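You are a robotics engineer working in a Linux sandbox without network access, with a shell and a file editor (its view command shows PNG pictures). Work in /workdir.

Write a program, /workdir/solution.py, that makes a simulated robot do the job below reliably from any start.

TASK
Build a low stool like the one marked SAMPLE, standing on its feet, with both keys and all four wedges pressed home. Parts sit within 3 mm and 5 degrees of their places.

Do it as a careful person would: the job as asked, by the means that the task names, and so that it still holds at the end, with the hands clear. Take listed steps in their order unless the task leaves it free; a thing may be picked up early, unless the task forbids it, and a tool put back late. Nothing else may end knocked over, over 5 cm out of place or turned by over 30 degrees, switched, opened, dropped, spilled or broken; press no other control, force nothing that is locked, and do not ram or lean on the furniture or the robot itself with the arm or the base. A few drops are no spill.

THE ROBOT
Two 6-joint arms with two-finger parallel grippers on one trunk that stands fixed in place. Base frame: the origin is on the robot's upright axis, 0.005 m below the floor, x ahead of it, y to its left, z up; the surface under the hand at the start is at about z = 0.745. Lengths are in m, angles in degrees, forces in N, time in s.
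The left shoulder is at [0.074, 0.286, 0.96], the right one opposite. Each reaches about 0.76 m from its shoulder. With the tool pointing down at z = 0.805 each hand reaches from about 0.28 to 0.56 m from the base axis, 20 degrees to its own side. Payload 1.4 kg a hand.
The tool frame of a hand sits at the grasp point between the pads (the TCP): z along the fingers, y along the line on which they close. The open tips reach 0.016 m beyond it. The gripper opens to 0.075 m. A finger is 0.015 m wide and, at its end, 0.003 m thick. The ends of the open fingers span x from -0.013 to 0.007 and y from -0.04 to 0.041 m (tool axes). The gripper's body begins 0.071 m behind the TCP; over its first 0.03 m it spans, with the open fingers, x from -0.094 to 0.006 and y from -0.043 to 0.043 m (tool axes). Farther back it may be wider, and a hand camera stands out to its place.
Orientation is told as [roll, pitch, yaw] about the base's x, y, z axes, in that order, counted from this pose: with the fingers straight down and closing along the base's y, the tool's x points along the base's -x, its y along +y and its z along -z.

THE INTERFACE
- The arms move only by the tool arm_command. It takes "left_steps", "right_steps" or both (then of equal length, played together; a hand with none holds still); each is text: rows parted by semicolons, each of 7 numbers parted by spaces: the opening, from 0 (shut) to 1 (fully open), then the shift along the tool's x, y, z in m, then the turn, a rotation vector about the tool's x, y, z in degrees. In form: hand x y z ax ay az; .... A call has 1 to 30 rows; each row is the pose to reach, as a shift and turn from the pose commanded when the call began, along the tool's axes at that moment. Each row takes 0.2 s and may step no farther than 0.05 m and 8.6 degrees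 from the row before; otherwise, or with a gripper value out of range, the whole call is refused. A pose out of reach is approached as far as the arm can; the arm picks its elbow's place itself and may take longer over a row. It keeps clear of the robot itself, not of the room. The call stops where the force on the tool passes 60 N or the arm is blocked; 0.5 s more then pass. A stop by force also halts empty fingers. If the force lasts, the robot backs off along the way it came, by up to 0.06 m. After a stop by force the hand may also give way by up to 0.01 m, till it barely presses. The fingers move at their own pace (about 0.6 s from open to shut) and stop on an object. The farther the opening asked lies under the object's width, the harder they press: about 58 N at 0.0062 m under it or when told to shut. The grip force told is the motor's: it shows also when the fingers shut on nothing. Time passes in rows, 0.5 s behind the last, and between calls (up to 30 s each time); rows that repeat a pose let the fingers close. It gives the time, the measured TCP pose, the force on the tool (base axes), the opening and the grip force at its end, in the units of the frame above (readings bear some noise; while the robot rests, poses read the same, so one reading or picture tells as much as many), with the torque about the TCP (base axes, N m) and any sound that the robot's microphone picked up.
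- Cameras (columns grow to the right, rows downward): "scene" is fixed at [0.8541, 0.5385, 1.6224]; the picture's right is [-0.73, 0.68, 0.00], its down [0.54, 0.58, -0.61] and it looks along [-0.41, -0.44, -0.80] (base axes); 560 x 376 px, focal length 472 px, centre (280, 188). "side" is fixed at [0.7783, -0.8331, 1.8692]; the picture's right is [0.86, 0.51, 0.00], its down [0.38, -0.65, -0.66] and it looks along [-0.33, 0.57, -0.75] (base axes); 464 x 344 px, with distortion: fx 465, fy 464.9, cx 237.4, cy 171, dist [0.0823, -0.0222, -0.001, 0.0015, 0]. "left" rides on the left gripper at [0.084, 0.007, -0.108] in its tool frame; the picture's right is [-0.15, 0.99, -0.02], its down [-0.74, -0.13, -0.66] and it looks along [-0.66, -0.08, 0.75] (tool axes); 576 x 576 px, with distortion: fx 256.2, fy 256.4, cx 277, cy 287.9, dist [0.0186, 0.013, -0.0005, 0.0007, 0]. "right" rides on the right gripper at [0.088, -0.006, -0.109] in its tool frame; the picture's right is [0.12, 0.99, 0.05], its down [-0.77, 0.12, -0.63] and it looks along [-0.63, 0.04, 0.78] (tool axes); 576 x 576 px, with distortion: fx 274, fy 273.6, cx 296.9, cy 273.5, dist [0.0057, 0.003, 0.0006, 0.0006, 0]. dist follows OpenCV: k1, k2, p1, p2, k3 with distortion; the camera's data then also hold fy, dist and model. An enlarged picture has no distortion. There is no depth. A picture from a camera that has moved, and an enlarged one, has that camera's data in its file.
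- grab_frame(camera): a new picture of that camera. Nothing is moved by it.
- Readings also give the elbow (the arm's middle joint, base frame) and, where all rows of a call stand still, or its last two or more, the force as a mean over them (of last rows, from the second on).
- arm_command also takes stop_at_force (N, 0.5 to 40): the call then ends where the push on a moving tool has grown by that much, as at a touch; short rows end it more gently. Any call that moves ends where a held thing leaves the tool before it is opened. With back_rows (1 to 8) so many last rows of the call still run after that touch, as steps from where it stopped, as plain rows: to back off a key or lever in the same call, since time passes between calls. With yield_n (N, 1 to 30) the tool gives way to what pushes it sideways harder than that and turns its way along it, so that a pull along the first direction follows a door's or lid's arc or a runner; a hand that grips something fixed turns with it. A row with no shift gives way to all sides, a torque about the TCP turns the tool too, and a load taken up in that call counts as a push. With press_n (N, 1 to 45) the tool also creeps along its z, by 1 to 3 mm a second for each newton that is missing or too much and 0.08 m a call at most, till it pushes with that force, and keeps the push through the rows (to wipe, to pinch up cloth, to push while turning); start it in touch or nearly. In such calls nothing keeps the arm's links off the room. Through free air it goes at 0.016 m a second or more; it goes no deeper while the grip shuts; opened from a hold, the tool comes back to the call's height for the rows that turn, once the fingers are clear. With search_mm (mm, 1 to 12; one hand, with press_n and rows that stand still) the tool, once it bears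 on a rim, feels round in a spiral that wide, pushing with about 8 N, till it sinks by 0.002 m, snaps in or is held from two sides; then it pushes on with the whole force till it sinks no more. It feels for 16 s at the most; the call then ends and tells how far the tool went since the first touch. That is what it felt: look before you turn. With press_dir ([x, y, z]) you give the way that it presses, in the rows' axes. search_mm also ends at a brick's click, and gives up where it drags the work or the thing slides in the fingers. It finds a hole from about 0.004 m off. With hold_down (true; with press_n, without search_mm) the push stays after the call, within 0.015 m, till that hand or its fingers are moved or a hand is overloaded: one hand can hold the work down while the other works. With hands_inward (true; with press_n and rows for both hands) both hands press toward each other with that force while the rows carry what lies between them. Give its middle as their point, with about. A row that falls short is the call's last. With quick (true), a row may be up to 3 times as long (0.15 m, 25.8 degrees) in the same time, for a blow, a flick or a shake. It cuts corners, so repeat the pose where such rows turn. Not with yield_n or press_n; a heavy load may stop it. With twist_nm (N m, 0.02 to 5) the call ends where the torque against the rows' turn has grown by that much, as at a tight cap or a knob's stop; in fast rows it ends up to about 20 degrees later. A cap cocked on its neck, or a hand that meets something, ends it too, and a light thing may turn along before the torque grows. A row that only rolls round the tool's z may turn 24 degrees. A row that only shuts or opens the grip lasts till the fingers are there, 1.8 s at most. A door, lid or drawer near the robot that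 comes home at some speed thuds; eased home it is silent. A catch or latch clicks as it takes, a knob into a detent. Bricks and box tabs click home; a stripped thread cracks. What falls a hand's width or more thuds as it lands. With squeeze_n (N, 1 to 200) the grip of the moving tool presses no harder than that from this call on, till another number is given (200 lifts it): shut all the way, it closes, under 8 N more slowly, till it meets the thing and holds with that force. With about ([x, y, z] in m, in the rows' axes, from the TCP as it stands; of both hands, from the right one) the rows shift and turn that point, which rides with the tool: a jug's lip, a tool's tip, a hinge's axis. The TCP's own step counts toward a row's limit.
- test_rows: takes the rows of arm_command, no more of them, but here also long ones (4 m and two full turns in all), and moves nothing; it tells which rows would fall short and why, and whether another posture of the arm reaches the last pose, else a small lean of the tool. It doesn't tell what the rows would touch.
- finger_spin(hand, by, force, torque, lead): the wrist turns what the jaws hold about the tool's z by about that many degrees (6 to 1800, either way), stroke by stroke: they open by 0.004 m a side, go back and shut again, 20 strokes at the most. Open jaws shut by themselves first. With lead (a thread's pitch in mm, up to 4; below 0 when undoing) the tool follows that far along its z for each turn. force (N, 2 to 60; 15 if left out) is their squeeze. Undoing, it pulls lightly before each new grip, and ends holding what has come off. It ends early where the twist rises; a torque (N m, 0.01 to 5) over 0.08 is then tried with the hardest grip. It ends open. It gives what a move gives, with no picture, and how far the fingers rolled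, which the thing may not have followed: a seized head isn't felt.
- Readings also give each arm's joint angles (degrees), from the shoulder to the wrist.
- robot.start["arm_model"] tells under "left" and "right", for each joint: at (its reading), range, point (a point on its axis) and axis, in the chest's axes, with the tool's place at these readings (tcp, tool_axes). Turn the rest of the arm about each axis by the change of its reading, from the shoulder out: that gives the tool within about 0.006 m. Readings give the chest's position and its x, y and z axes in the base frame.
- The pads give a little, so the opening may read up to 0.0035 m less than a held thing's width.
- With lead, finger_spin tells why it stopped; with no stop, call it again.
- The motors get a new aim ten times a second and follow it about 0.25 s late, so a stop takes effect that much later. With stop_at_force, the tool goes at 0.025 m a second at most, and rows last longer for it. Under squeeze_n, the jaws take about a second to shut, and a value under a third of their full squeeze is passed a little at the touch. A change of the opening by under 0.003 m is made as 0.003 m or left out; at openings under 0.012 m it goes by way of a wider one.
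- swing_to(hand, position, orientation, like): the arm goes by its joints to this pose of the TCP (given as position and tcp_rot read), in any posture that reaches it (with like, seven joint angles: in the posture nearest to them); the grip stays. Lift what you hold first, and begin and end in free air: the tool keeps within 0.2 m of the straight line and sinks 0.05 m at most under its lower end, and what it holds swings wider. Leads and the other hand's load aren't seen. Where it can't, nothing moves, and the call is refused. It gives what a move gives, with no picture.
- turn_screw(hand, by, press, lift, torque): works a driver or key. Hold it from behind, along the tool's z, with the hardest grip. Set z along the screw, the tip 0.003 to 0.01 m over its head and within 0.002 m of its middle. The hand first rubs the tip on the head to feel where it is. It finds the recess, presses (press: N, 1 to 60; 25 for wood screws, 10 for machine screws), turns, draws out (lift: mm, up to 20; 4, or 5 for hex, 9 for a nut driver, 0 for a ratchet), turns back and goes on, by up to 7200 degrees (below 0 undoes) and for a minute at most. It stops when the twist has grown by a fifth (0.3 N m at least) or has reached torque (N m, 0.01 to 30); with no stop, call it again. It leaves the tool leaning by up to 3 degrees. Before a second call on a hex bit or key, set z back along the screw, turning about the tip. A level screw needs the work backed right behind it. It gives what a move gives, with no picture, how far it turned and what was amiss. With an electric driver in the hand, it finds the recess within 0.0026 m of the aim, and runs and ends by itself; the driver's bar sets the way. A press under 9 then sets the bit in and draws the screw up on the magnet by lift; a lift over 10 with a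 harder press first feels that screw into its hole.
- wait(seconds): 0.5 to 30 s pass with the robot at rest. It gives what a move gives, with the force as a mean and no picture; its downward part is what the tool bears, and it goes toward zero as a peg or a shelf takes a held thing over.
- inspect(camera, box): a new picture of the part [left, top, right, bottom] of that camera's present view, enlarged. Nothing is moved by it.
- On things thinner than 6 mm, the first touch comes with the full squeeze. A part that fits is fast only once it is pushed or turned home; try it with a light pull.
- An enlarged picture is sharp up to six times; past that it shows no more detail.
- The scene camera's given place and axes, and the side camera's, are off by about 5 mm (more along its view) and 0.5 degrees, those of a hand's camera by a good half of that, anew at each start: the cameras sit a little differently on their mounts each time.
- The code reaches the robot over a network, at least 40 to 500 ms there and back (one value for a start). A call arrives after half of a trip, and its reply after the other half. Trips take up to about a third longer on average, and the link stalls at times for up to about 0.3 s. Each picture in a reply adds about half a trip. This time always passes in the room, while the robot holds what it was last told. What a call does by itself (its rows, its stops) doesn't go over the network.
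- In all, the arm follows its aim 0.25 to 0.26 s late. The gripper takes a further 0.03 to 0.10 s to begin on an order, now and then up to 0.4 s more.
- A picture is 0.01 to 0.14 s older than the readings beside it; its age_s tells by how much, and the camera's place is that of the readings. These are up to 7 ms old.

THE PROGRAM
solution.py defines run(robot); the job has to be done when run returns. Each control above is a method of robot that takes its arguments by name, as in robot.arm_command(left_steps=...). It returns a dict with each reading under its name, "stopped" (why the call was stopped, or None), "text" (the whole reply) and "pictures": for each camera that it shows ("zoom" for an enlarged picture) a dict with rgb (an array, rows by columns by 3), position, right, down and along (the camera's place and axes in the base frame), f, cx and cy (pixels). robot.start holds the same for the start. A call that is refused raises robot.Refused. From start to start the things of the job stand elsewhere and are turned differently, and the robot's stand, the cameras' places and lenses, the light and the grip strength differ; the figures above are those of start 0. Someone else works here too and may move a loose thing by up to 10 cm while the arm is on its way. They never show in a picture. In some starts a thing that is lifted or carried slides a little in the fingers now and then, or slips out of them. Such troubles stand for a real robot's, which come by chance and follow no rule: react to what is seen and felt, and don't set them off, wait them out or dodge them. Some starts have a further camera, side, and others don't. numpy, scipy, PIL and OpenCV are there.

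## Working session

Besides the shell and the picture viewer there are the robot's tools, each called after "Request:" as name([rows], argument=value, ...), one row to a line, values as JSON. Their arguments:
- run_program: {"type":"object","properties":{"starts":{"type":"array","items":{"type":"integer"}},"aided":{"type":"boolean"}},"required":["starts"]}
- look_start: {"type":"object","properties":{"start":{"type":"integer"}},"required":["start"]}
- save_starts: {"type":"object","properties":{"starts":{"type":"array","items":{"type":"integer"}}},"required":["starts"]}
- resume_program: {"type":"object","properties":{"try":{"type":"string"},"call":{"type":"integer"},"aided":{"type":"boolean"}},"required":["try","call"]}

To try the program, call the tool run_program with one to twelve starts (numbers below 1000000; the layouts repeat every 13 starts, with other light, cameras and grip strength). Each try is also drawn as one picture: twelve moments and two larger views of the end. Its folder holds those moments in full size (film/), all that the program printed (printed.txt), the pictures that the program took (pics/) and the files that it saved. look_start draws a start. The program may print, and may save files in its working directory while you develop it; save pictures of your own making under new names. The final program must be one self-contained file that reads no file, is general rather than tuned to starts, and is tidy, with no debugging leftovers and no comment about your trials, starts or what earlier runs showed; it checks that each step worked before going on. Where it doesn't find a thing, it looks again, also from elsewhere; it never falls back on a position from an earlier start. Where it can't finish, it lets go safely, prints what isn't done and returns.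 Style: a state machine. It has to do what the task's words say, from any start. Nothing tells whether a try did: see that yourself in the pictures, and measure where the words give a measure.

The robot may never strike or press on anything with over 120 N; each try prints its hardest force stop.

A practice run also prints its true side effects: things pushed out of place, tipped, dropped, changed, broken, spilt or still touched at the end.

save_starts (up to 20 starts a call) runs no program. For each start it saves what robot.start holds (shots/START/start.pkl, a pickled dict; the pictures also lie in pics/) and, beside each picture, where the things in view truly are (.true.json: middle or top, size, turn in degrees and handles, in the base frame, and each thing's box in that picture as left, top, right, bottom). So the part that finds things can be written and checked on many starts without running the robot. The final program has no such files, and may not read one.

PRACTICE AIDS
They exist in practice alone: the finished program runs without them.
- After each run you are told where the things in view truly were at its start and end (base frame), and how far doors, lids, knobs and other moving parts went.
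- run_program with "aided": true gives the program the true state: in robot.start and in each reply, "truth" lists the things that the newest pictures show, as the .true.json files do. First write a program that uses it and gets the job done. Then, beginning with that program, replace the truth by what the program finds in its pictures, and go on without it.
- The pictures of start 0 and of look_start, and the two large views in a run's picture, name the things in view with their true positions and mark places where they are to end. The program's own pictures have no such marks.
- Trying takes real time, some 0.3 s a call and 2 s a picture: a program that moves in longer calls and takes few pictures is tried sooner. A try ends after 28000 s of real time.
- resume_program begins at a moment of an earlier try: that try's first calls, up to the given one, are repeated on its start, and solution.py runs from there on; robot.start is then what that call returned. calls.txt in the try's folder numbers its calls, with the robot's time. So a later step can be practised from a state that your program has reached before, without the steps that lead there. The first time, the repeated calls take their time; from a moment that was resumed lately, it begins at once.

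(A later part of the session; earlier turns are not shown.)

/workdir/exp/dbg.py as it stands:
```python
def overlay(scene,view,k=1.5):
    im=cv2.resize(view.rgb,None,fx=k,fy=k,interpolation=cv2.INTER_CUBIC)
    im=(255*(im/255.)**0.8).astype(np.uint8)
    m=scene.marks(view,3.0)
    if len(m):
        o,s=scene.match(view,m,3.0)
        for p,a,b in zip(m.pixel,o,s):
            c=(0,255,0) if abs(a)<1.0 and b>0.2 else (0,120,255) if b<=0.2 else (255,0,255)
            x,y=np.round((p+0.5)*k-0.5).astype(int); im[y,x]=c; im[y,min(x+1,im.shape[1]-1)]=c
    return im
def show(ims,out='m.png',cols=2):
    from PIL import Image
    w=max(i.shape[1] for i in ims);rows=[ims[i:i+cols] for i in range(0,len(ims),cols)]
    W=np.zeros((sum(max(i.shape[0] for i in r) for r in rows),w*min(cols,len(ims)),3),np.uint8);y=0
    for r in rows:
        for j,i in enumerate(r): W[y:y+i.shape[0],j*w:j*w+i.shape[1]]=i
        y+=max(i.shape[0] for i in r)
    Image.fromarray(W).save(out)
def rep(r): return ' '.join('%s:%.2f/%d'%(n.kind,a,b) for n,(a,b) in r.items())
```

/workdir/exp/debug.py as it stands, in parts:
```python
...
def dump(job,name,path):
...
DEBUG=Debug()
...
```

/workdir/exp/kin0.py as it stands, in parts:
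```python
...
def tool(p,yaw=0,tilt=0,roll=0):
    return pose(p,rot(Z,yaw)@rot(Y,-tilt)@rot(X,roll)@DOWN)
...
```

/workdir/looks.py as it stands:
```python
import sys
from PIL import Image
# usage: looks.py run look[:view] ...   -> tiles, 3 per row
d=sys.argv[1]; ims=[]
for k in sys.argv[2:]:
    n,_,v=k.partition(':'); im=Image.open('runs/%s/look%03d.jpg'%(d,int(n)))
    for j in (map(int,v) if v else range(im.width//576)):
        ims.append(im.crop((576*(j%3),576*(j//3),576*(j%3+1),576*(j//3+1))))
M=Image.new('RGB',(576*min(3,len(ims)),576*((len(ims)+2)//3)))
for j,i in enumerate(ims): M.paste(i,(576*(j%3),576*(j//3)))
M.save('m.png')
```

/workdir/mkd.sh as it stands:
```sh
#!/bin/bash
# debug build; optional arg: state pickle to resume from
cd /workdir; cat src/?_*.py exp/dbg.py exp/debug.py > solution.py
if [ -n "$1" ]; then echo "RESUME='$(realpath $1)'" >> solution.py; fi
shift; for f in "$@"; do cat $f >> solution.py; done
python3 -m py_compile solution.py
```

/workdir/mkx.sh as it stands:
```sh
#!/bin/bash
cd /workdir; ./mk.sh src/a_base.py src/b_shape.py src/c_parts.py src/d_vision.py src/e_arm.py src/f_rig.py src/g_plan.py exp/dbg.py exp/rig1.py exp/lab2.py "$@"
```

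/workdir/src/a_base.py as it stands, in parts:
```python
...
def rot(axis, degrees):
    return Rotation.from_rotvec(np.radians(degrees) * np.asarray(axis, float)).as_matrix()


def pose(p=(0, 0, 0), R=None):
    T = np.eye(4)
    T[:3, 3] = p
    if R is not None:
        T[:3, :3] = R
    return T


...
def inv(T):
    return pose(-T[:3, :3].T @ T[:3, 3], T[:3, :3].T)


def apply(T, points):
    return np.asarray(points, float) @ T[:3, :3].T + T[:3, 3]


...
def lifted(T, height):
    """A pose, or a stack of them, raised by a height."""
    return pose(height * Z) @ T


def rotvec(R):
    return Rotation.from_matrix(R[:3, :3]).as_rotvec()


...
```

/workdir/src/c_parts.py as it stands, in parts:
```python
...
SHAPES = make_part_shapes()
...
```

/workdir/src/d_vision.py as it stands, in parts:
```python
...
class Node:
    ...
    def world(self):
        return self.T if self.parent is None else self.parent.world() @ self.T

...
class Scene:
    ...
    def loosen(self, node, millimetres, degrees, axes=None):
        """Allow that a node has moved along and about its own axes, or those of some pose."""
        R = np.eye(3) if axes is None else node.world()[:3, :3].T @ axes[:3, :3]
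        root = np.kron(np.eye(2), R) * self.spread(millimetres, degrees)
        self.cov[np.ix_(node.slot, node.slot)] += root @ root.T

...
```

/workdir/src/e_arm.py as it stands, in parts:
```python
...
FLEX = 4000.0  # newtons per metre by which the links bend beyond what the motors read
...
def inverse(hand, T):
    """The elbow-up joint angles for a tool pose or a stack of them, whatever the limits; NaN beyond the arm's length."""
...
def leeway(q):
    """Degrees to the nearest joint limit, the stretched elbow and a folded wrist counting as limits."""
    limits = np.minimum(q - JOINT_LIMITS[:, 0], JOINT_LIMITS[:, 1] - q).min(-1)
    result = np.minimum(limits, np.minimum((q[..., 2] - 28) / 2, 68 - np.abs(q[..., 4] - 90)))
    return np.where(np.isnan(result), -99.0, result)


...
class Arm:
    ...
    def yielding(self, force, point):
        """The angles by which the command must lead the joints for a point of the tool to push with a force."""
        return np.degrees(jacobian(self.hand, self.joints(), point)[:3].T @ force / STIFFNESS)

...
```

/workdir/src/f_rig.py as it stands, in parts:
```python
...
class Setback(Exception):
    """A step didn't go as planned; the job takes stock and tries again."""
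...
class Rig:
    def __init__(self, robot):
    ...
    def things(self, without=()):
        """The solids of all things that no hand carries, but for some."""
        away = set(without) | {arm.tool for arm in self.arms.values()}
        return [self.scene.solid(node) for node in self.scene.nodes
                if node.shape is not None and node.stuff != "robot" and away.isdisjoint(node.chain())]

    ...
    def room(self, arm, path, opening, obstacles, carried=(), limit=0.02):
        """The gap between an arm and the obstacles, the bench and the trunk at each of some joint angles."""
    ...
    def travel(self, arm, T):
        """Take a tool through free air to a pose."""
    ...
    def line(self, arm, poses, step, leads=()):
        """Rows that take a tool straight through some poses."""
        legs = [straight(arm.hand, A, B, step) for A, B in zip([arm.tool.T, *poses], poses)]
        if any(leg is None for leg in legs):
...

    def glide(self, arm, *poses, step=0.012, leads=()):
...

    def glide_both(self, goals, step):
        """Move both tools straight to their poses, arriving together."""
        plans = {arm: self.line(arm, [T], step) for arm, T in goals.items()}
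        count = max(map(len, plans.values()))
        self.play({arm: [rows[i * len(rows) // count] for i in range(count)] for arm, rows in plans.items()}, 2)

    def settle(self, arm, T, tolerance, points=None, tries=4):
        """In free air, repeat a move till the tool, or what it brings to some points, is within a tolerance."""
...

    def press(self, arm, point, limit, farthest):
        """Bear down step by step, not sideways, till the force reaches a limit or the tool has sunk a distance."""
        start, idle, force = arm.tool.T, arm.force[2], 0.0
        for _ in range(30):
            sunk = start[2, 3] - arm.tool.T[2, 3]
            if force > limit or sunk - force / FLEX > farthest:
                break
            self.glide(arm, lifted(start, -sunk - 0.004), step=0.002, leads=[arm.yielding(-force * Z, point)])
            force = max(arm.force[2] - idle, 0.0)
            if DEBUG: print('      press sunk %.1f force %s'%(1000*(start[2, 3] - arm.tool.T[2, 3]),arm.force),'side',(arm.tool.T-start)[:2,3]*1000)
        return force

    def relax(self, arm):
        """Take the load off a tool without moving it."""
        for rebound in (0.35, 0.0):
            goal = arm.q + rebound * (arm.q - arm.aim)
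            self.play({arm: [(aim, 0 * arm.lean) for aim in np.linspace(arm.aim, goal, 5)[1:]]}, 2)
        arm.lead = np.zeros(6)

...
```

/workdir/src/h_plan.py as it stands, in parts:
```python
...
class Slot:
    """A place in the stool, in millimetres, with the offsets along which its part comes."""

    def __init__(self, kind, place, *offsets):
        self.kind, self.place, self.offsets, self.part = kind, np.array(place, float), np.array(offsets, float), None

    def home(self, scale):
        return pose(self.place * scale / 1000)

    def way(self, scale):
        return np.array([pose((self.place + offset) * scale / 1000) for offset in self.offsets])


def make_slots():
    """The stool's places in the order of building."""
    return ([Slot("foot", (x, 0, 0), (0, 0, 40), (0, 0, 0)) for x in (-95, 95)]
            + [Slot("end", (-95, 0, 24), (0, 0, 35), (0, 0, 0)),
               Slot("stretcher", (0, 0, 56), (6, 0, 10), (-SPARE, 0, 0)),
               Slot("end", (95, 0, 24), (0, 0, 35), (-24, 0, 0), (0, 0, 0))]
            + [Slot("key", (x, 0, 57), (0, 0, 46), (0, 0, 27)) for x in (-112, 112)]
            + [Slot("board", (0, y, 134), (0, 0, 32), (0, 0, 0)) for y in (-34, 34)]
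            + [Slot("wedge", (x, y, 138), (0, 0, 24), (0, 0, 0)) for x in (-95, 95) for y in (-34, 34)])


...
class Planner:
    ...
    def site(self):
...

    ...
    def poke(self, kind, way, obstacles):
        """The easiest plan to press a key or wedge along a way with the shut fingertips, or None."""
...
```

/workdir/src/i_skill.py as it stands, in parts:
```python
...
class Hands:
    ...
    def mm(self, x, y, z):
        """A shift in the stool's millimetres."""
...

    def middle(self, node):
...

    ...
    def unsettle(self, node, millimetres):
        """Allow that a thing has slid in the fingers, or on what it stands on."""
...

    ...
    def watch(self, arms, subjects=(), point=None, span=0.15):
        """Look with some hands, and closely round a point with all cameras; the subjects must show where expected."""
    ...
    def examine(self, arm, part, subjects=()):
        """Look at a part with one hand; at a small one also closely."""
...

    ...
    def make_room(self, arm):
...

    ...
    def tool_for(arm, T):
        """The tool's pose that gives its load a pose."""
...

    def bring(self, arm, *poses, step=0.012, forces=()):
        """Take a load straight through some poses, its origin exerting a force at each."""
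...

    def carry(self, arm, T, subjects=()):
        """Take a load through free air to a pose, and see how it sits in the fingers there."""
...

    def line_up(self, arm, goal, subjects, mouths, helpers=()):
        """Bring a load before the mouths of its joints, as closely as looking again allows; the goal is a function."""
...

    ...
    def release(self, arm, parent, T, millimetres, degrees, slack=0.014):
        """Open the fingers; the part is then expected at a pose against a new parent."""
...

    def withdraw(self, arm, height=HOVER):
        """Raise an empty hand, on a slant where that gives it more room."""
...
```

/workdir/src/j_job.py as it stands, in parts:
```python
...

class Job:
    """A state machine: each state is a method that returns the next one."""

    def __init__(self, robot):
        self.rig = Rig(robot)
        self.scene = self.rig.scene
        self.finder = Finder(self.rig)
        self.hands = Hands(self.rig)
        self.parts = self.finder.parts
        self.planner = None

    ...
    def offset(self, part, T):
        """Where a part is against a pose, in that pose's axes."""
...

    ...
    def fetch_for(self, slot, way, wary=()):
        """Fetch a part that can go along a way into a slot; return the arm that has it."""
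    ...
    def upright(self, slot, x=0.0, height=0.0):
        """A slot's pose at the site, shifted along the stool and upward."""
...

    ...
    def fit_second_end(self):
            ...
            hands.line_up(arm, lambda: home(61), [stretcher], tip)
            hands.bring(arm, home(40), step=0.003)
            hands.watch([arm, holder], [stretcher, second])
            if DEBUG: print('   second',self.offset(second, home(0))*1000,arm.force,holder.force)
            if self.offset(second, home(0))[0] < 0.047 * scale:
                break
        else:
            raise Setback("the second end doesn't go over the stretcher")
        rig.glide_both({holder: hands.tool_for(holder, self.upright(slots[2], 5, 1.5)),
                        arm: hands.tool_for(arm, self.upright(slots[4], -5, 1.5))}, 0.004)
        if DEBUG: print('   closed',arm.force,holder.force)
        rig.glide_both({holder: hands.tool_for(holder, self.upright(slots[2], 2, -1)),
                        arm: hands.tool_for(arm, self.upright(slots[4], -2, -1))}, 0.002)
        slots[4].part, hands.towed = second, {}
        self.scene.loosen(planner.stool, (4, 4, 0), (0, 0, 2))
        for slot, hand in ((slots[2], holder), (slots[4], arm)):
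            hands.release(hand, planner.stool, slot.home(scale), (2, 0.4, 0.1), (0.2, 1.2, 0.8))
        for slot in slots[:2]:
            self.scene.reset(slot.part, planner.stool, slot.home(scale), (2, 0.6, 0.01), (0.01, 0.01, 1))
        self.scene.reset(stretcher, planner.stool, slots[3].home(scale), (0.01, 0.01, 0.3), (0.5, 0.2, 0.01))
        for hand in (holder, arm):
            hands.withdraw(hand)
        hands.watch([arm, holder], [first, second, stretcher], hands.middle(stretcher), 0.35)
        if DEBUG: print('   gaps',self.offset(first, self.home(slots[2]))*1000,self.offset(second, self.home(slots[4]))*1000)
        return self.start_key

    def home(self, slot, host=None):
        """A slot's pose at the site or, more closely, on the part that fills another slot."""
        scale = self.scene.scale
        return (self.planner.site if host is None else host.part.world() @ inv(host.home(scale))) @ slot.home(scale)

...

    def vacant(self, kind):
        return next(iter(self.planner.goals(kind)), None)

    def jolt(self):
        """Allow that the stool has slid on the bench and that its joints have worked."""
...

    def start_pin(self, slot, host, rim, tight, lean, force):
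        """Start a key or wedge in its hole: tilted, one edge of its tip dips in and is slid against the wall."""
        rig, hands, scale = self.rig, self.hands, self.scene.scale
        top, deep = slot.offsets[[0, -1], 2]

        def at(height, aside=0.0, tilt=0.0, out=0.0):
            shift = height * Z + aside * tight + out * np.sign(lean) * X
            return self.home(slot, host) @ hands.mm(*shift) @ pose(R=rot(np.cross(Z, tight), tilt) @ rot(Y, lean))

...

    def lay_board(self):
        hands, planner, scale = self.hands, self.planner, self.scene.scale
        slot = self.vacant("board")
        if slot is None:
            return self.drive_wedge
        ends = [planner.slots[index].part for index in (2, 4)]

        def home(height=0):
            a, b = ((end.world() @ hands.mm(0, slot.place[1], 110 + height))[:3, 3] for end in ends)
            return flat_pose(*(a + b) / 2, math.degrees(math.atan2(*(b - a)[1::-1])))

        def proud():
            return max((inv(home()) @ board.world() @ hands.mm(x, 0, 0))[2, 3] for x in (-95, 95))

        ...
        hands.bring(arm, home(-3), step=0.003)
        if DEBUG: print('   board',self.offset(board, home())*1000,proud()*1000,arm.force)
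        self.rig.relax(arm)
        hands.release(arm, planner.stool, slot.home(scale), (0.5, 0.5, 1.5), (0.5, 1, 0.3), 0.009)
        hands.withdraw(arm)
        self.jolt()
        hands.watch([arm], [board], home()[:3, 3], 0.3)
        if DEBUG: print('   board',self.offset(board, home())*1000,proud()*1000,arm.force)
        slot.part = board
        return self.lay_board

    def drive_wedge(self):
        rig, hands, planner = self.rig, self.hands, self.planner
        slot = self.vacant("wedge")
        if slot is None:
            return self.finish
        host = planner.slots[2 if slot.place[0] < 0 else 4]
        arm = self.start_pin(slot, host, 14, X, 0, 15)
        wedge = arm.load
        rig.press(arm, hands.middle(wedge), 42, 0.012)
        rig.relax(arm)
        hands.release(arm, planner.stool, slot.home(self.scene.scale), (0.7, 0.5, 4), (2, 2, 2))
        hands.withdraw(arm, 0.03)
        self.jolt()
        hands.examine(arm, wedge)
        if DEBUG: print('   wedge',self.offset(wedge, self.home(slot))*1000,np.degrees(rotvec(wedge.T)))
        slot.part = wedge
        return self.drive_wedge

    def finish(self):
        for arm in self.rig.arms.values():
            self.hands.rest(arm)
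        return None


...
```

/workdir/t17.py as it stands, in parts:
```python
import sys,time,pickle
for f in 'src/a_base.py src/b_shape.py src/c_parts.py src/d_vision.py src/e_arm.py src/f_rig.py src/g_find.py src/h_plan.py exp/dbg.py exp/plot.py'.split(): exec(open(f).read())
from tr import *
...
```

```bash
cd /workdir && python3 - <<'EOF'
import re
def sub(path, old, new, count=1):
    s=open(path).read(); assert old in s, (path, old[:60]); open(path,'w').write(s.replace(old,new,count))
sub('src/h_plan.py','''    def __init__(self, kind, place, *offsets):
        self.kind, self.place, self.offsets, self.part = kind, np.array(place, float), np.array(offsets, float), None

    def home(self, scale):
        return pose(self.place * scale / 1000)

    def way(self, scale):
        return np.array([pose((self.place + offset) * scale / 1000) for offset in self.offsets])
''','''    def __init__(self, kind, place, *offsets, lean=0.0):
        self.kind, self.place, self.offsets, self.part = kind, np.array(place, float), np.array(offsets, float), None
        self.lean = lean

    def home(self, scale):
        return pose(self.place * scale / 1000, rot(Y, self.lean))

    def way(self, scale):
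        return np.array([self.home(scale) @ pose(offset * scale / 1000) for offset in self.offsets])
''')
sub('src/h_plan.py','''[Slot("key", (x, 0, 57), (0, 0, 46), (0, 0, 27)) for x in (-112, 112)]''','''[Slot("key", (109.8 * side, 0, 59.6), (0, 0, 44), (0, 0, 24), lean=3.6 * side) for side in (-1, 1)]''')
s=open('src/f_rig.py').read()
a=s.index('    def press(self'); b=s.index('    def relax(self')
s=s[:a]+'''    def press(self, arm, point, level, limit):
        """Bear down step by step, not sideways, to a height of the tool or up to a force; return the height reached."""
        start, idle, force = arm.tool.T, arm.force[2], 0.0
        for _ in range(30):
            reached = arm.tool.T[2, 3] + force / FLEX
            if force > limit or reached < level + 0.0004:
                break
            sink = start[2, 3] - arm.tool.T[2, 3] + np.clip(reached - level, 0.001 + 0.0002 * force, 0.005)
            self.glide(arm, lifted(start, -sink), step=0.002, leads=[arm.yielding(-force * Z, point)])
            force = max(arm.force[2] - idle, 0.0)
            if DEBUG: print('      press left %.1f force %s'%(1000*(arm.tool.T[2, 3]+force/FLEX-level),arm.force),'side',(arm.tool.T-start)[:2,3]*1000)
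        return reached

'''+s[b:]
s=s.replace('''    def glide_both(self, goals, step):
        """Move both tools straight to their poses, arriving together."""
        plans = {arm: self.line(arm, [T], step) for arm, T in goals.items()}
''','''    def glide_both(self, goals, step):
        """Move both tools straight to their poses, each with a lead, arriving together."""
        plans = {arm: self.line(arm, [T], step, [lead]) for arm, (T, lead) in goals.items()}
''')
open('src/f_rig.py','w').write(s)

s=open('src/j_job.py').read()
a=s.index('        rig.glide_both({holder: hands.tool_for(holder, self.upright(slots[2], 5, 1.5))'); b=s.index('        slots[4].part, hands.towed = second, {}')
s=s[:a]+'''        self.close_frame(1.5, 2, 0.004)
        self.close_frame(-1, 4, 0.001)
'''+s[b:]
s=s.replace('''    def home(self, slot, host=None):''','''    def close_frame(self, height, force, step):
        """Push both ends against the stretcher's shoulders, their feet a little ahead."""
        hands, planner, goals = self.hands, self.planner, {}
        for arm, slot, side in ((planner.holder, planner.slots[2], 1), (planner.builder, planner.slots[4], -1)):
            mortise = self.upright(slot, 0, 54 + height)
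            T = mortise @ pose(R=rot(Y, -side)) @ hands.mm(0, 0, -54)
            goals[arm] = hands.tool_for(arm, T), arm.yielding(side * force * mortise[:3, 0], mortise[:3, 3])
        self.rig.glide_both(goals, step)
        if DEBUG: print('   closed',[a.force for a in goals],[np.degrees(rotvec(inv(planner.site)@a.load.world())) for a in goals])

    def home(self, slot, host=None):''')
a=s.index('    def start_pin(self'); b=s.index('    def lay_board(self')
s=s[:a]+'''    def seat(self, slot):
        """A key's place on the stretcher, or a wedge's on its end."""
        slots = self.planner.slots
        return self.home(slot, slots[3 if slot.kind == "key" else 2 if slot.place[0] < 0 else 4])

    def start_pin(self):
        """Start a key or wedge in its hole: tilted, one edge of its tip dips in and is slid against the wall."""
        rig, hands, planner, scale = self.rig, self.hands, self.planner, self.scene.scale
        slot = self.next_slot()
        rim, tight = HOLES[slot.kind]
        end = planner.slots[2 if slot.place[0] < 0 else 4]
        host = (planner.slots[3] if slot.kind == "key" else end).part

        def at(height, aside=0.0, tilt=0.0):
            gap = self.offset(end.part, self.home(end, planner.slots[3]))[0] / 2 * (slot.kind == "key")
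            return self.seat(slot) @ pose(gap * X) @ hands.mm(*height * Z + aside * tight) @ pose(R=rot(np.cross(Z, tight), tilt))

        def has_room(T):
            q = inverse(arm.hand, hands.tool_for(arm, T))
            return leeway(q) > 2 and rig.room(arm, [q], arm.gripped + 0.008, rig.things())[0] > 0.001

        arm = self.fetch_for(slot, np.array([at(height) for height in slot.offsets[:, 2]]))
        pin, mouth = arm.load, at(rim)[:3, 3]
        hands.carry(arm, at(rim + 16) @ hands.mm(6 * np.sign(slot.lean), 0, 0), [host])
        tilts = [next((side * tilt for tilt in (11, 8, 5) if has_room(at(rim - 5, 0, side * tilt))), 2 * side) for side in (1, -1)]
        for tilt in sorted(tilts, key=abs, reverse=True) * 3:
            side = np.sign(tilt)
            self.jolt()
            hands.line_up(arm, lambda: at(rim + 5, -2.5 * side, tilt), [host], mouth)
            if DEBUG: print('   lined up',tilt,self.offset(pin, at(rim))*1000,arm.force)
            wall = 2 * side * planner.site[:3, :3] @ tight
            steps = ((-2.5, -2.5, 0 * Z), (-2, 0.5, wall - Z), (-0.7, 0.5, wall - Z), (-6, 0.5, wall - 2 * Z))
            hands.bring(arm, *[at(rim + height, aside * side, tilt) for height, aside, _ in steps], step=0.001,
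                        forces=[force for _, _, force in steps])
            if DEBUG: print('   slid',self.offset(pin, at(rim))*1000,arm.force)
            hands.bring(arm, at(rim - 8), step=0.005, forces=[-4 * Z])
            if DEBUG: print('   straight',self.offset(pin, at(rim))*1000,arm.force)
            self.review(arm, pin, host, mouth)
            if DEBUG: print('   seen',self.offset(pin, at(rim))*1000,arm.force)
            if self.offset(pin, at(rim))[2] < -0.003:
                break
        else:
            raise Setback("the %s doesn't go into its hole" % slot.kind)
        deepest = min(itertools.takewhile(lambda height: has_room(at(height - 1)), range(27, -1, -3)), default=27)
        self.drive(arm, slot, pin, host, arm.tool.T[2, 3], deepest * scale / 1000)
        hands.release(arm, planner.stool, inv(planner.site) @ pin.world(), (1, 0.5, 1.5), (1.5, 2, 1), 0.01)
        hands.withdraw(arm, 0.03)
        self.jolt()
        hands.examine(arm, pin)
        if DEBUG: print('   pin',self.offset(pin, self.seat(slot))*1000,np.degrees(rotvec(inv(self.seat(slot))@pin.world())))
        slot.part = pin
        return self.next_step

    def review(self, arm, pin, host, point):
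        """Stop pushing and see how far a key or wedge has gone."""
        self.rig.relax(arm)
        self.jolt()
        if arm.load:
            self.hands.unsettle(pin, 0.5)
        self.hands.watch([arm], [host, pin], point)

    def drive(self, arm, slot, pin, host, level, short=0.0):
        """Press a key or wedge home, or some way short of it, from the tool's level at which it bears on it."""
        for limit in (10, 10, 18, 30, 45):
            proud = self.offset(pin, self.seat(slot))[2] - short
            if DEBUG: print('   proud %.1f'%(proud*1000))
            if proud < 0.0002 + short / 2:
                return
            reached = self.rig.press(arm, self.hands.middle(pin), level - proud - (0.0012 if proud < 0.005 else -0.001), limit)
            if not arm.load:
                pin.T = pin.T @ pose(min(reached - level, 0) * Z)
                self.scene.loosen(pin, (0.7, 0.2, 2.5), (0.5, 2, 0.5))
            level = reached
            self.review(arm, pin, host, self.hands.middle(pin))

    def drive_pin(self):
        """Press on the head of a key or wedge that stands proud, with the shut fingertips."""
        rig, hands, planner = self.rig, self.hands, self.planner
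        slot = self.proud_pins()[0]
        pin, host = slot.part, planner.slots[3 if slot.kind == "key" else 2 if slot.place[0] < 0 else 4].part
        length = SHAPES[slot.kind].high[2] * self.scene.scale

        def under_head(height):
            return pose(apply(pin.world(), length * Z) + (height - length) * Z, planner.site[:3, :3])

        depth = self.offset(pin, self.seat(slot))[2] + 0.001
        plan = planner.poke(slot.kind, np.array([under_head(h) for h in (0.015, 0, -depth)]), rig.things([pin]))
        if plan is None:
            raise Setback("the %s's head can't be reached" % slot.kind)
        if DEBUG: DEBUG.plan(pin, plan)
        arm = plan.arm
        hands.make_room(arm)
        arm.grip = 0.0
        rig.travel(arm, under_head(0.015) @ plan.grasp)
        hands.watch([arm], [pin])
        rig.glide(arm, under_head(0.004) @ plan.grasp)
        rig.settle(arm, under_head(0.004) @ plan.grasp, 0.0012)
        self.drive(arm, slot, pin, host, (under_head(0) @ plan.grasp)[2, 3])
        hands.withdraw(arm, 0.04)
        self.jolt()
        hands.examine(arm, pin)
        if DEBUG: print('   pin',self.offset(pin, self.seat(slot))*1000,np.degrees(rotvec(inv(self.seat(slot))@pin.world())))
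        return self.next_step

    def next_slot(self):
        return next((slot for slot in self.planner.slots if slot.part is None), None)

    def proud_pins(self):
        return [slot for slot in self.planner.slots
                if slot.kind in HOLES and slot.part and self.offset(slot.part, self.seat(slot))[2] > 0.001]

    def next_step(self):
        slot = self.next_slot()
        if self.proud_pins():
            return self.drive_pin
        return self.finish if slot is None else self.lay_board if slot.kind == "board" else self.start_pin

'''+s[b:]
s=s.replace('''        slot = self.vacant("board")
        if slot is None:
            return self.drive_wedge
''','''        slot = self.next_slot()
''').replace('''        slot.part = board
        return self.lay_board
''','''        slot.part = board
        return self.next_step
''').replace("return self.start_key","return self.next_step")
a=s.index('    def drive_wedge(self'); b=s.index('    def finish(self')
s=s[:a]+s[b:]
s=s.replace('''    def vacant(self, kind):
        return next(iter(self.planner.goals(kind)), None)

''','')
s=s.replace('''

class Job:''','''
# For keys and wedges: how far the hole's rim lies above their place, and the axis along which they fit closely.
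HOLES = {"key": (33.4, Y), "wedge": (14, X)}


class Job:''')
open('src/j_job.py','w').write(s)
EOF
cat > exp/patch.py <<'EOF'
_load=load
def load(path,robot):
    Job.start_key=Job.next_step
    job,state=_load(path,robot)
    for a in job.rig.arms.values():
        if not hasattr(a,'lead'): a.lead=np.zeros(6)
    if job.planner:
        for old,new in zip(job.planner.slots,make_slots()):
            new.part=old.part; old.__dict__.update(new.__dict__)
    return job,state
EOF
./mkd.sh runs/023_start1/state_150.pkl exp/patch.py
```

```text
(no output)
```

Request:
resume_program(try="023_start1", call=150, aided=true)

```text
start 1: the program crashed; ended at 486 s after 232 calls; force stops 0; side effects: st key1 is still touched; picture: runs/030_start1/film.png
truly, at the start (base frame, m): stool stretcher middle [0.504, -0.264, 0.759], turned -7.0 degrees; stool end middle [0.541, -0.368, 0.812], turned -95.0 degrees; stool foot middle [0.591, -0.017, 0.75], turned 129.0 degrees; seat board middle [0.538, 0.144, 0.747], turned 3.0 degrees; tusk key middle [0.407, -0.385, 0.772], turned -95.0 degrees; stool end middle [0.534, -0.443, 0.812], turned -95.0 degrees; stool foot middle [0.631, 0.421, 0.75], turned 98.0 degrees; seat board middle [0.588, 0.245, 0.747], turned 165.0 degrees; tusk key middle [0.402, -0.441, 0.772], turned -95.0 degrees; tenon wedge middle [0.36, -0.336, 0.763], turned -95.0 degrees; tenon wedge middle [0.356, -0.381, 0.763], turned -95.0 degrees; tenon wedge middle [0.351, -0.426, 0.763], turned -95.0 degrees; tenon wedge middle [0.347, -0.471, 0.763], turned -95.0 degrees
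truly, at the end (base frame, m): stool stretcher middle [0.416, -0.134, 0.811], turned 89.0 degrees; stool end middle [0.418, -0.045, 0.814], turned -91.0 degrees; stool foot middle [0.418, -0.045, 0.75], turned 89.0 degrees; seat board middle [0.538, 0.144, 0.747], turned 3.0 degrees; tusk key middle [0.418, -0.029, 0.822], turned 89.0 degrees; stool end middle [0.415, -0.227, 0.814], turned -92.0 degrees; stool foot middle [0.414, -0.227, 0.75], turned 88.0 degrees; seat board middle [0.588, 0.245, 0.747], turned 165.0 degrees; tusk key middle [0.419, -0.243, 0.856], turned -92.0 degrees; tenon wedge middle [0.36, -0.336, 0.763], turned -95.0 degrees; tenon wedge middle [0.356, -0.381, 0.763], turned -95.0 degrees; tenon wedge middle [0.351, -0.426, 0.763], turned -95.0 degrees; tenon wedge middle [0.347, -0.471, 0.763], turned -95.0 degrees; sample stool middle [0.775, -0.018, 0.82], turned -133.0 degrees
  slid [-0.1  0.3 -1.2] [ 1.9 -4.  14. ]
   straight [-0.2 -1.7 -2.4] [ 0.7 -3.5 14.7]
  look 70 [321] RLRcs stretcher 0.91/327 e[-1.8  0.1  1.8] z53.0 t0 | key 0.69/46 e[-3.3 -0.6  1.1] z87.0 t4   low: 
   seen [ 0.5 -1.4  0.4] [2.3 0.1 1.3]
  look 71 [327] RLRcs key 0.92/74 e[-4.   0.8  1.1] z91.0 t12 | stretcher 0.87/332 e[-1.9  0.2  1.9] z53.0 t0   low: 
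   lined up -11 [0.3 2.4 3.5] [-1.7 -0.4  0.7]
   slid [-1.1 -0.2 -2. ] [-4.2 -4.3 18. ]
   straight [-1.5 -0.3 -2.8] [-2.5 -4.  18.6]
  look 72 [338] RLRcs stretcher 0.94/385 e[-2.   0.4  1.9] z53.0 t0 | key 0.81/52 e[-3.3  0.8  0.8] z88.0 t4   low: 
   seen [-0.6  3.   0.9] [-0.1 -1.1  0.1]
  look 73 [343] RLRs key 0.77/54 e[-4.   0.9  1.5] z90.0 t6 | stretcher 0.92/206 e[-2.   0.5  1.9] z53.0 t0   low: 
   lined up 5 [ 0.9 -2.2  5.3] [-3.   0.6 -0.7]
   slid [-0.6  3.5 -0.5] [-2.8 -4.2 12.6]
   straight [-0.5  2.  -2.4] [ 1.2 -3.1 13.9]
  look 74 [353] RLRcs stretcher 0.92/313 e[-2.5  0.4  1.9] z53.0 t0 | key 0.86/50 e[-3.7  0.6  1.5] z88.0 t4   low: 
   seen [-0.8  3.8  1.5] [-0.7 -0.2  0.2]
  look 75 [359] RLRcs key 0.92/72 e[-3.8  0.2  1.1] z91.0 t12 | stretcher 0.90/326 e[-2.5  0.4  1.9] z53.0 t0   low: 
   lined up -11 [0.6 2.9 4.8] [2.9 0.2 0.2]
   slid [-0.7 -2.4 -2.2] [-1.7 -3.8 18.1]
   straight [-1.3 -2.7 -2.8] [-2.2 -3.7 17.2]
  look 76 [368] RLRcs stretcher 0.94/354 e[-1.5 -0.4  1.9] z53.0 t0 | key 0.77/48 e[-3.7  0.   0.6] z87.0 t4   low: 
   seen [-0.3  1.3 -0.3] [ 3.1 -1.  -0.1]
  look 77 [373] RLRs key 0.76/57 e[-3.2  0.6  0.9] z92.0 t5 | stretcher 0.93/205 e[-1.5 -0.3  1.9] z53.0 t0   low: 
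   lined up 5 [-0.8 -2.5  5.1] [-3.5 -0.7 -0.6]
   slid [ 0.1  7.7 -0.6] [ 0.9 -2.5 14. ]
   straight [-0.1  5.9 -2.7] [ 0.8 -3.6 16. ]
  look 78 [382] RLRcs stretcher 0.90/308 e[-1.6 -0.1  1.9] z53.0 t0 | key 0.81/46 e[-3.2  0.7  1.1] z87.0 t4   low: 
   seen [-0.5  6.2  0.2] [ 2.  -0.8  0.8]
Traceback (most recent call last):
  File "solution.py", line 2418, in run
    job,state=load(RESUME,robot); job.run(state)
                                  ~~~~~~~^^^^^^^
  File "solution.py", line 1935, in run
    state = state()
  File "solution.py", line 2210, in start_pin
    raise Setback("the %s doesn't go into its hole" % slot.kind)
<run_path>.Setback: the key doesn't go into its hole
```

```bash
cd /workdir && head -75 runs/030_start1/printed.txt | cut -c1-200; python3 looks.py 030_start1 69:012 70:012
```

```text
STATE fit_second_end call 150 real 8 cpu 3 scale 0.941 floor 739.6
 PLAN end right at [  0.  -45.2  84.7] close x tilt 16 to [ 411.7 -224.9  762.1] -90
  look 42 [152] R end 0.95/100 e[-6.7 -1.2  1.2] z4.0 t0   low: 
  look 43 [154] R end 0.90/106 e[-6.8 -1.2  1.2] z4.0 t0   low: 
  look 44 [158] R end 0.88/80 e[-6.2 -0.3  1.7] z44.0 t1   low: 
  look 45 [160] R end 0.74/57 e[-2.8 -0.2  1. ] z44.0 t0 | foot 0.93/61 e[-3.3  0.1  1. ] z0.0 t0   low: 
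  look 46 [165] RLcs end 0.90/266 e[-3.6  0.1  1.8] z26.0 t0 | foot 0.86/418 e[-3.3  0.1  1.1] z0.0 t0   low: 
  look 47 [169] R end 0.76/57 e[-3.6  0.5  1.8] z6.0 t0 | foot 0.95/65 e[-3.2  0.4  1.1] z0.0 t0   low: 
  look 48 [175] RLRcs end 0.90/482 e[-3.7  0.2  0.9] z9.0 t0 | stretcher 0.97/530 e[-1.4  0.3  1.1] z56.0 t0   low: 
  look 49 [179] RL stretcher 0.95/190 e[-1.9  0.3  1.7] z55.0 t0 | end 0.72/78 e[-2.8  0.7  1.5] z7.0 t1   low: 
   second [42.3  0.5 -0.7] [-3.3 -2.2 -0.8] [ 0.6 -0.6 -5. ]
   closed [array([-4.3,  6.7, -2.5]), array([ 4. ,  0.2, -2. ])] [array([ 0.4, -1.4, -0. ]), array([-0.1,  1.3,  0.5])]
   closed [array([-4. ,  5.7, -1.9]), array([ 2. , -1. , -0.4])] [array([ 0.3, -1.4,  0. ]), array([0.2, 1.1, 0.1])]
  look 50 [189] RLcs end 0.87/218 e[-0.9 -0.4  0.7] z6.0 t0 | end 0.83/223 e[-3.4  0.5  0.8] z6.0 t0 | stretcher 0.96/266 e[-2.   0.2  1.4] z53.0 t0   low: 
   gaps [-0.1 -0.  -0. ] [ 2.5 -0.3  0. ]
STATE next_step call 189 real 108 cpu 11 scale 0.940 floor 739.5
STATE start_pin call 189 real 108 cpu 11 scale 0.940 floor 739.5
 PLAN key right at [ 0.   0.  51.7] close y tilt 16 to [418.7 -31.2 817.6] -92
  look 51 [192] R key 0.94/19 e[-5.1  1.2  1.5] z4.0 t0   low: 
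  look 52 [194] R key 0.91/22 e[-5.2  1.2  1.5] z4.0 t0   low: 
  look 53 [201] RLRs key 0.89/161 e[-5.3  0.8  1.7] z48.0 t0   low: 
   MOVED stretcher in stool 0.78->0.87/131 [ 0.  -0.7 -0.7] [-0.8  0.5 -0.1]
  look 54 [207] RRcs key 0.91/112 e[-0.9 -0.4  1.4] z99.0 t4 | stretcher 0.87/133 e[-2.4 -0.1  1.1] z53.0 t0   low: 
  look 55 [213] RLRcs key 0.92/68 e[-0.9 -0.6  1.7] z93.0 t4 | stretcher 0.92/267 e[-1.9 -0.2  1.6] z53.0 t0   low: 
   lined up 2 [ 0.4 -3.5  4. ] [ 1.   0.1 -1.4]
   slid [ 0.5 -1.5 -0.2] [ 0.9  2.  14.4]
   straight [-0.5 -2.8 -0.4] [ 1.6  1.7 13.1]
  look 56 [226] RLRcs stretcher 0.94/248 e[-1.8 -0.1  1.7] z53.0 t0 | key 0.89/61 e[-0.2 -0.1  1.5] z90.0 t3   low: 
   seen [ 0.2 -1.6  2.6] [-2.3 -1.4 -1.2]
  look 57 [232] RLRcs key 0.94/61 e[-0.3 -0.7  0.9] z91.0 t4 | stretcher 0.95/243 e[-1.8 -0.2  1.6] z53.0 t0   low: 
   lined up -2 [0.1 3.4 5.6] [ 0.3  0.2 -0.8]
   slid [ 0.6 -2.7 -5.1] [-3.5 -2.9  2.6]
   straight [-0.5 -2.5 -7.4] [-4.5 -2.6  2.5]
  look 58 [244] RLRcs stretcher 0.92/244 e[-2.4 -0.   1.6] z53.0 t0 | key 0.85/35 e[-0.8 -0.5  0.9] z79.0 t3   low: 
   seen [ 0.4 -0.1 -8. ] [-5.  -3.8 -2.7]
   proud 6.5
  look 59 [250] RRcs key 0.99/98 e[-0.7 -0.4  1.7] z79.0 t3   low: 
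   pin [-0.3 -0.2 23.3] [-0.5  0.2 -0.9]
STATE next_step call 250 real 223 cpu 23 scale 0.941 floor 739.8
STATE drive_pin call 250 real 223 cpu 23 scale 0.941 floor 739.8
 PLAN key right at [ 0.   3.6 67.5] close x tilt 16 to [418.6 -27.6 794.3] -92
  look 60 [252] R key 0.92/20 e[-0.7 -0.4  1.7] z79.0 t3   low: 
   proud 23.3
      press left 22.8 force [-3.  -1.8  2.3] side [-0.4 -0.6]
      press left 19.7 force [-0.6 -0.1  4.6] side [-0.4 -1.1]
      press left 14.4 force [-0.2 -0.4  5. ] side [-0.2 -1. ]
      press left 9.5 force [-0.4 -0.7  5.3] side [-0.9 -0.7]
      press left 4.0 force [-0.4 -0.4  5.2] side [-0.2 -1.5]
      press left -0.7 force [1.3 1.  6.8] side [-0.9 -0.4]
  look 61 [266] RLcs stretcher 0.95/252 e[-2.2 -0.4  1.6] z53.0 t0 | key 0.97/13 e[-0.9 -0.3  1.7] z54.0 t4   low: 
   proud -1.7
  look 62 [272] RLRcs key 0.99/54 e[-0.9 -0.4  1.8] z54.0 t4   low: 
   pin [-0.  -0.1 -1.6] [-0.1 -0.  -0.4]
STATE next_step call 272 real 258 cpu 26 scale 0.940 floor 739.8
STATE start_pin call 272 real 258 cpu 26 scale 0.940 floor 739.8
 PLAN key right at [ 0.   0.  51.7] close y tilt 0 to [ 411.5 -241.5  817.5] -92
  look 63 [274] R key 0.82/15 e[-6.3  1.   1.6] z4.0 t0   low: 
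  look 64 [276] R key 0.84/20 e[-6.3  1.   1.6] z4.0 t0   low: 
  look 65 [283] RLRc key 0.92/153 e[-6.3  1.4  1.5] z43.0 t1   low: 
   MOVED key in right tool 0.70->0.89/99 [0.1 0.6 0.2] [ 0.7 -0.2 -0.2]
  look 66 [289] RLRcs key 0.89/100 e[-3.3  0.4  1.6] z101.0 t4 | stretcher 0.88/264 e[-2.3 -0.4  1.8] z53.0 t0   low: 
  look 67 [295] RLRcs key 0.84/79 e[-3.2  0.6  0.9] z90.0 t12 | stretcher 0.91/326 e[-2.3 -0.2  1.8] z53.0 t0   low: 
   lined up -11 [0.1 2.9 4.5] [-0.1 -0.1 -1.6]
   slid [-0.8 -1.6 -1.7] [-1.3 -3.6 17.3]
   straight [-1.9 -2.3 -2.8] [-2.5 -3.3 16.3]
  look 68 [305] RLRcs stretcher 0.93/385 e[-1.6 -0.   1.9] z53.0 t0 | key 0.81/51 e[-3.2  0.3  1.7] z88.0 t4   low: 
   seen [-0.5  3.2  0.9] [-2.2 -0.4 -1. ]
  look 69 [310] RLRs key 0.78/58 e[-3.4  0.6  1. ] z91.0 t6 | stretcher 0.92/206 e[-1.6  0.1  1.8] z53.0 t0   low: 
   lined up 5 [-0.8 -3.2  4.8] [-1.5 -0.5  0.6]
   slid [-0.1  0.3 -1.2] [ 1.9 -4.  14. ]
   straight [-0.2 -1.7 -2.4] [ 0.7 -3.5 14.7]
  look 70 [321] RLRcs stretcher 0.91/327 e[-1.8  0.1  1.8] z53.0 t0 | key 0.69/46 e[-3.3 -0.6  1.1] z87.0 t4   low: 
   seen [ 0.5 -1.4  0.4] [2.3 0.1 1.3]
  look 71 [327] RLRcs key 0.92/74 e[-4.   0.8  1.1] z91.0 t12 | stretcher 0.87/332 e[-1.9  0.2  1.9] z53.0 t0   low: 
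   lined up -11 [0.3 2.4 3.5] [-1.7 -0.4  0.7]
```

View /workdir/m.png

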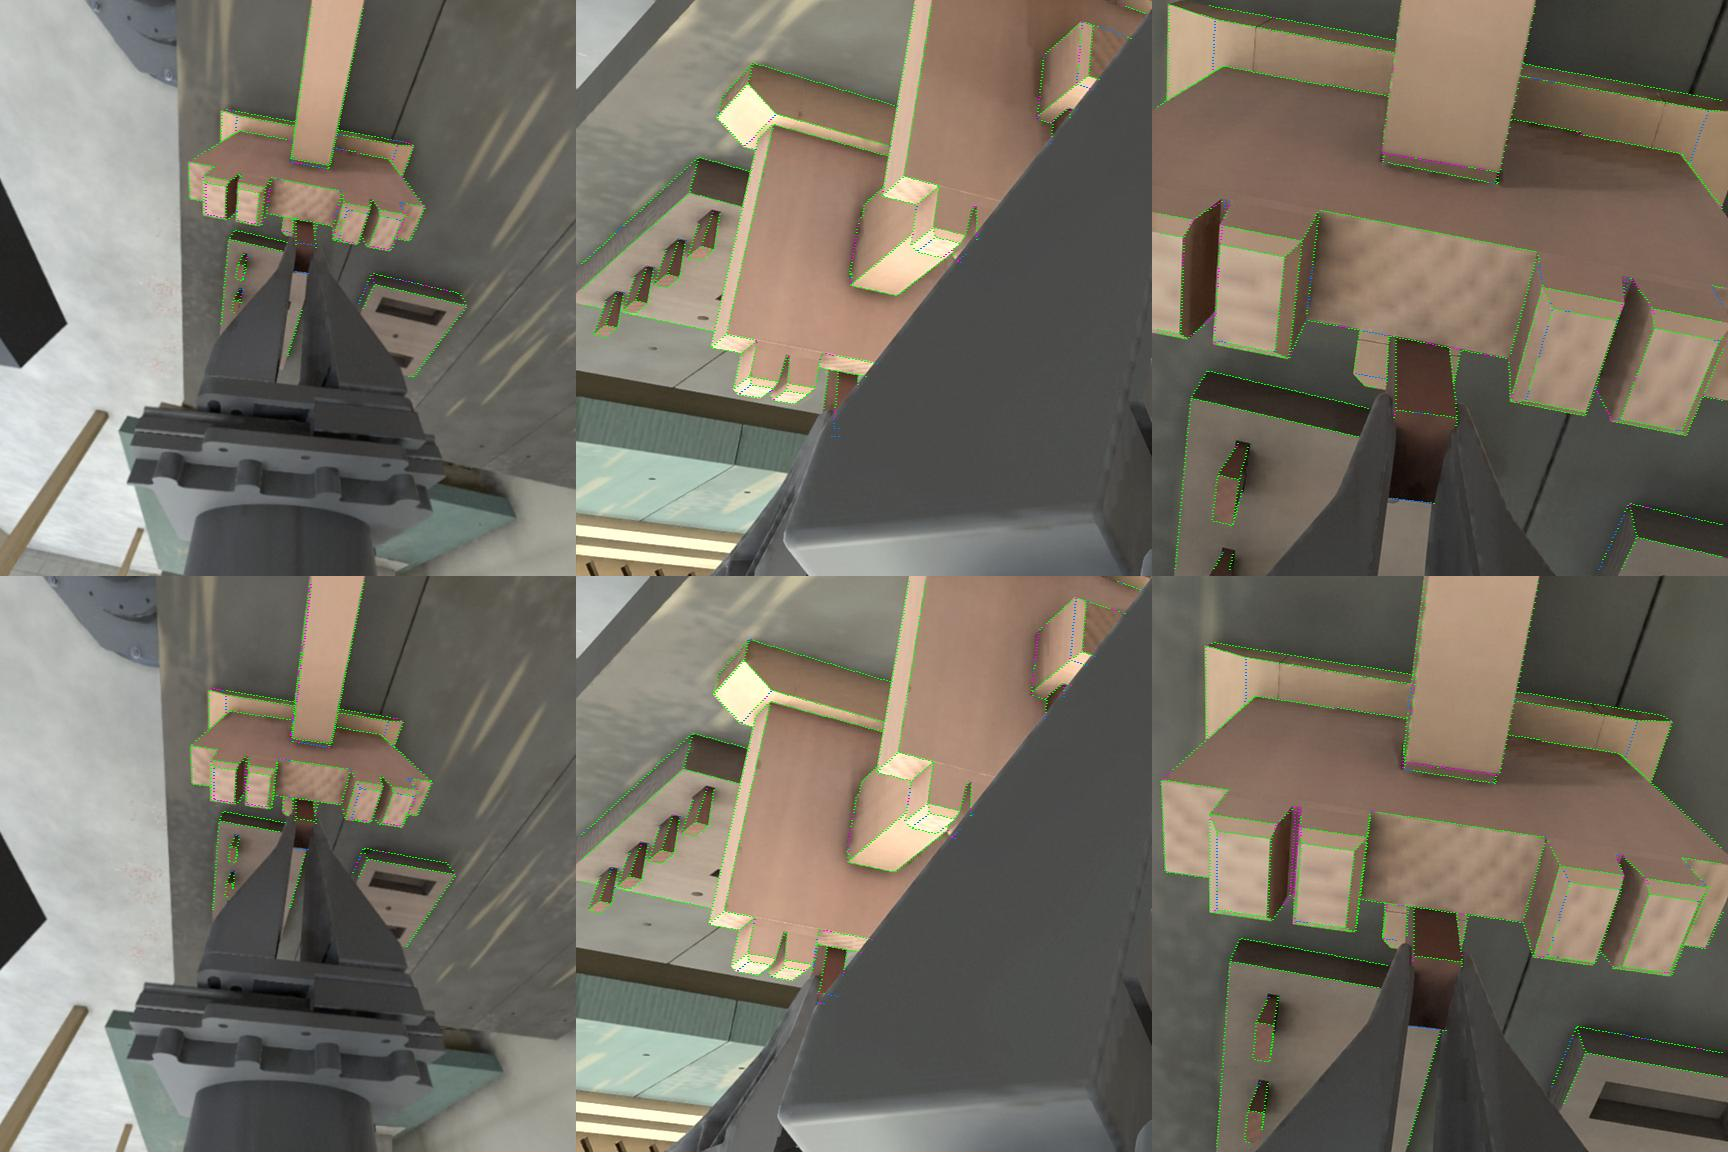

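```bash
cd /workdir && cat > exp/x.py <<'EOF'
_cf=Job.close_frame
def tell(self,tag):
    pl=self.planner; r=self.rig.robot
    r.grab_frame(camera='scene')
    print(tag,[(t['name'][6:9],np.round(np.array(t['centre'])*1000,1).tolist(),t.get('tilt')) for t in r.truth if t['name'].startswith('stool')],pl.holder.force,pl.builder.force)
def cf(self,h,f,st):
    if h>0: dump(self,'finish','state_close.pkl'); print('call',self.rig.robot.n)
    _cf(self,h,f,st); tell(self,'f%d'%f)
    if h<0:
        for f in (7,10):
            _cf(self,h,f,st); tell(self,'f%d'%f)
        pl=self.planner
        self.hands.watch([pl.builder,pl.holder],[],self.hands.middle(pl.builder.load),0.12)
        _cf(self,h,0,st); tell(self,'f0')
Job.close_frame=cf
def ns(self):
    tell(self,'end')
Job.next_step=ns
EOF
./mkd.sh runs/023_start1/state_150.pkl exp/patch.py exp/x.py
```

```text
(no output)
```

Request:
resume_program(try="023_start1", call=150, aided=true)

```text
start 1: the program ran to its end; ended at 270 s after 55 calls; force stops 0; side effects: none; picture: runs/031_start1/film.png
truly, at the start (base frame, m): stool stretcher middle [0.504, -0.264, 0.759], turned -7.0 degrees; stool end middle [0.541, -0.368, 0.812], turned -95.0 degrees; stool foot middle [0.591, -0.017, 0.75], turned 129.0 degrees; seat board middle [0.538, 0.144, 0.747], turned 3.0 degrees; tusk key middle [0.407, -0.385, 0.772], turned -95.0 degrees; stool end middle [0.534, -0.443, 0.812], turned -95.0 degrees; stool foot middle [0.631, 0.421, 0.75], turned 98.0 degrees; seat board middle [0.588, 0.245, 0.747], turned 165.0 degrees; tusk key middle [0.402, -0.441, 0.772], turned -95.0 degrees; tenon wedge middle [0.36, -0.336, 0.763], turned -95.0 degrees; tenon wedge middle [0.356, -0.381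, 0.763], turned -95.0 degrees; tenon wedge middle [0.351, -0.426, 0.763], turned -95.0 degrees; tenon wedge middle [0.347, -0.471, 0.763], turned -95.0 degrees
truly, at the end (base frame, m): stool stretcher middle [0.417, -0.135, 0.811], turned 89.0 degrees; stool end middle [0.418, -0.045, 0.814], turned -90.0 degrees; stool foot middle [0.418, -0.046, 0.75], turned 90.0 degrees; seat board middle [0.538, 0.144, 0.747], turned 3.0 degrees; tusk key middle [0.407, -0.385, 0.772], turned -95.0 degrees; stool end middle [0.415, -0.225, 0.814], turned -89.0 degrees; stool foot middle [0.415, -0.225, 0.75], turned 91.0 degrees; seat board middle [0.588, 0.245, 0.747], turned 165.0 degrees; tusk key middle [0.402, -0.441, 0.772], turned -95.0 degrees; tenon wedge middle [0.36, -0.336, 0.763], turned -95.0 degrees; tenon wedge middle [0.356, -0.381, 0.763], turned -95.0 degrees; tenon wedge middle [0.351, -0.426, 0.763], turned -95.0 degrees; tenon wedge middle [0.347, -0.471, 0.763], turned -95.0 degrees; sample stool middle [0.775, -0.018, 0.82], turned -133.0 degrees
etcher 0.96/524 e[-1.4  0.3  1. ] z56.0 t0   low: 
  look 49 [180] RL stretcher 0.95/188 e[-1.3 -0.2  0.8] z55.0 t0 | end 0.76/76 e[-3.2  0.6  0.9] z8.0 t1   low: 
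   second [41.4  0.3 -0.7] [-3.6 -1.9 -1.2] [ 0.6 -0.7 -4.9]
call 180
   closed [array([-4.3,  6.7, -2.5]), array([ 3.9, -0. , -2.6])] [array([ 0.3, -1.3,  0. ]), array([0. , 1.2, 0.4])]
f2 [('str', [414.0, -136.0, 814.0], 1), ('end', [413.0, -45.0, 817.0], 1), ('foo', [414.0, -46.0, 750.0], 0), ('end', [415.0, -225.0, 815.0], 1), ('foo', [415.0, -224.0, 750.0], 0)] [-4.3  6.7 -2.5] [ 3.9 -0.  -2.6]
   closed [array([-0.4,  2.2, -0.1]), array([-0.7, -2.8,  6. ])] [array([ 0.2, -1.8,  0.2]), array([0.1, 1.2, 0.5])]
f4 [('str', [415.0, -135.0, 812.0], 0), ('end', [416.0, -45.0, 814.0], 1), ('foo', [416.0, -46.0, 750.0], 0), ('end', [415.0, -225.0, 814.0], 1), ('foo', [415.0, -224.0, 750.0], 0)] [-0.4  2.2 -0.1] [-0.7 -2.8  6. ]
   closed [array([-4.7,  8.2, -1.9]), array([-3.6, -4.6,  7.2])] [array([ 0.2, -2. , -0.1]), array([0.2, 1.1, 0.4])]
f7 [('str', [416.0, -135.0, 812.0], 0), ('end', [417.0, -45.0, 814.0], 1), ('foo', [417.0, -46.0, 750.0], 0), ('end', [415.0, -225.0, 814.0], 1), ('foo', [415.0, -224.0, 750.0], 0)] [-4.7  8.2 -1.9] [-3.6 -4.6  7.2]
   closed [array([1.9, 3.3, 0.6]), array([-2.8, -6.5,  4.7])] [array([ 0.5, -2.1, -0.7]), array([0.3, 1.3, 0.3])]
f10 [('str', [417.0, -136.0, 812.0], 1), ('end', [418.0, -46.0, 815.0], 1), ('foo', [419.0, -46.0, 750.0], 0), ('end', [415.0, -226.0, 814.0], 1), ('foo', [415.0, -225.0, 750.0], 0)] [1.9 3.3 0.6] [-2.8 -6.5  4.7]
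  look 50 [194] RLLRcs    low: stretcher:0.35/604 foot:0.22/155 foot:0.53/412 end:0.44/503 key:0.24/27 board:0.28/114 board:0.10/65
   closed [array([-1.9,  2.6,  2.3]), array([-1.1, -0.7, -0.7])] [array([ 0.8, -1.1, -0.3]), array([ 0.1,  0.4, -0.2])]
f0 [('str', [416.0, -135.0, 812.0], 1), ('end', [418.0, -45.0, 814.0], 1), ('foo', [419.0, -46.0, 750.0], 0), ('end', [415.0, -225.0, 814.0], 1), ('foo', [415.0, -224.0, 750.0], 0)] [-1.9  2.6  2.3] [-1.1 -0.7 -0.7]
  look 51 [204] RLcs end 0.91/214 e[-1.2 -0.2  0.7] z6.0 t0 | end 0.86/234 e[-3.4  0.8  0.7] z6.0 t0 | stretcher 0.96/257 e[-2.8  0.4  1.4] z53.0 t0   low: 
   gaps [-0.2  0.  -0. ] [ 0.4 -0.1  0. ]
STATE ns call 204 real 124 cpu 13 scale 0.940 floor 739.5
end [('str', [417.0, -135.0, 811.0], 0), ('end', [418.0, -45.0, 814.0], 0), ('foo', [418.0, -46.0, 750.0], 0), ('end', [415.0, -225.0, 814.0], 0), ('foo', [415.0, -225.0, 750.0], 0)] [ 0.   0.3 -2. ] [2.9 0.3 0.2]
```

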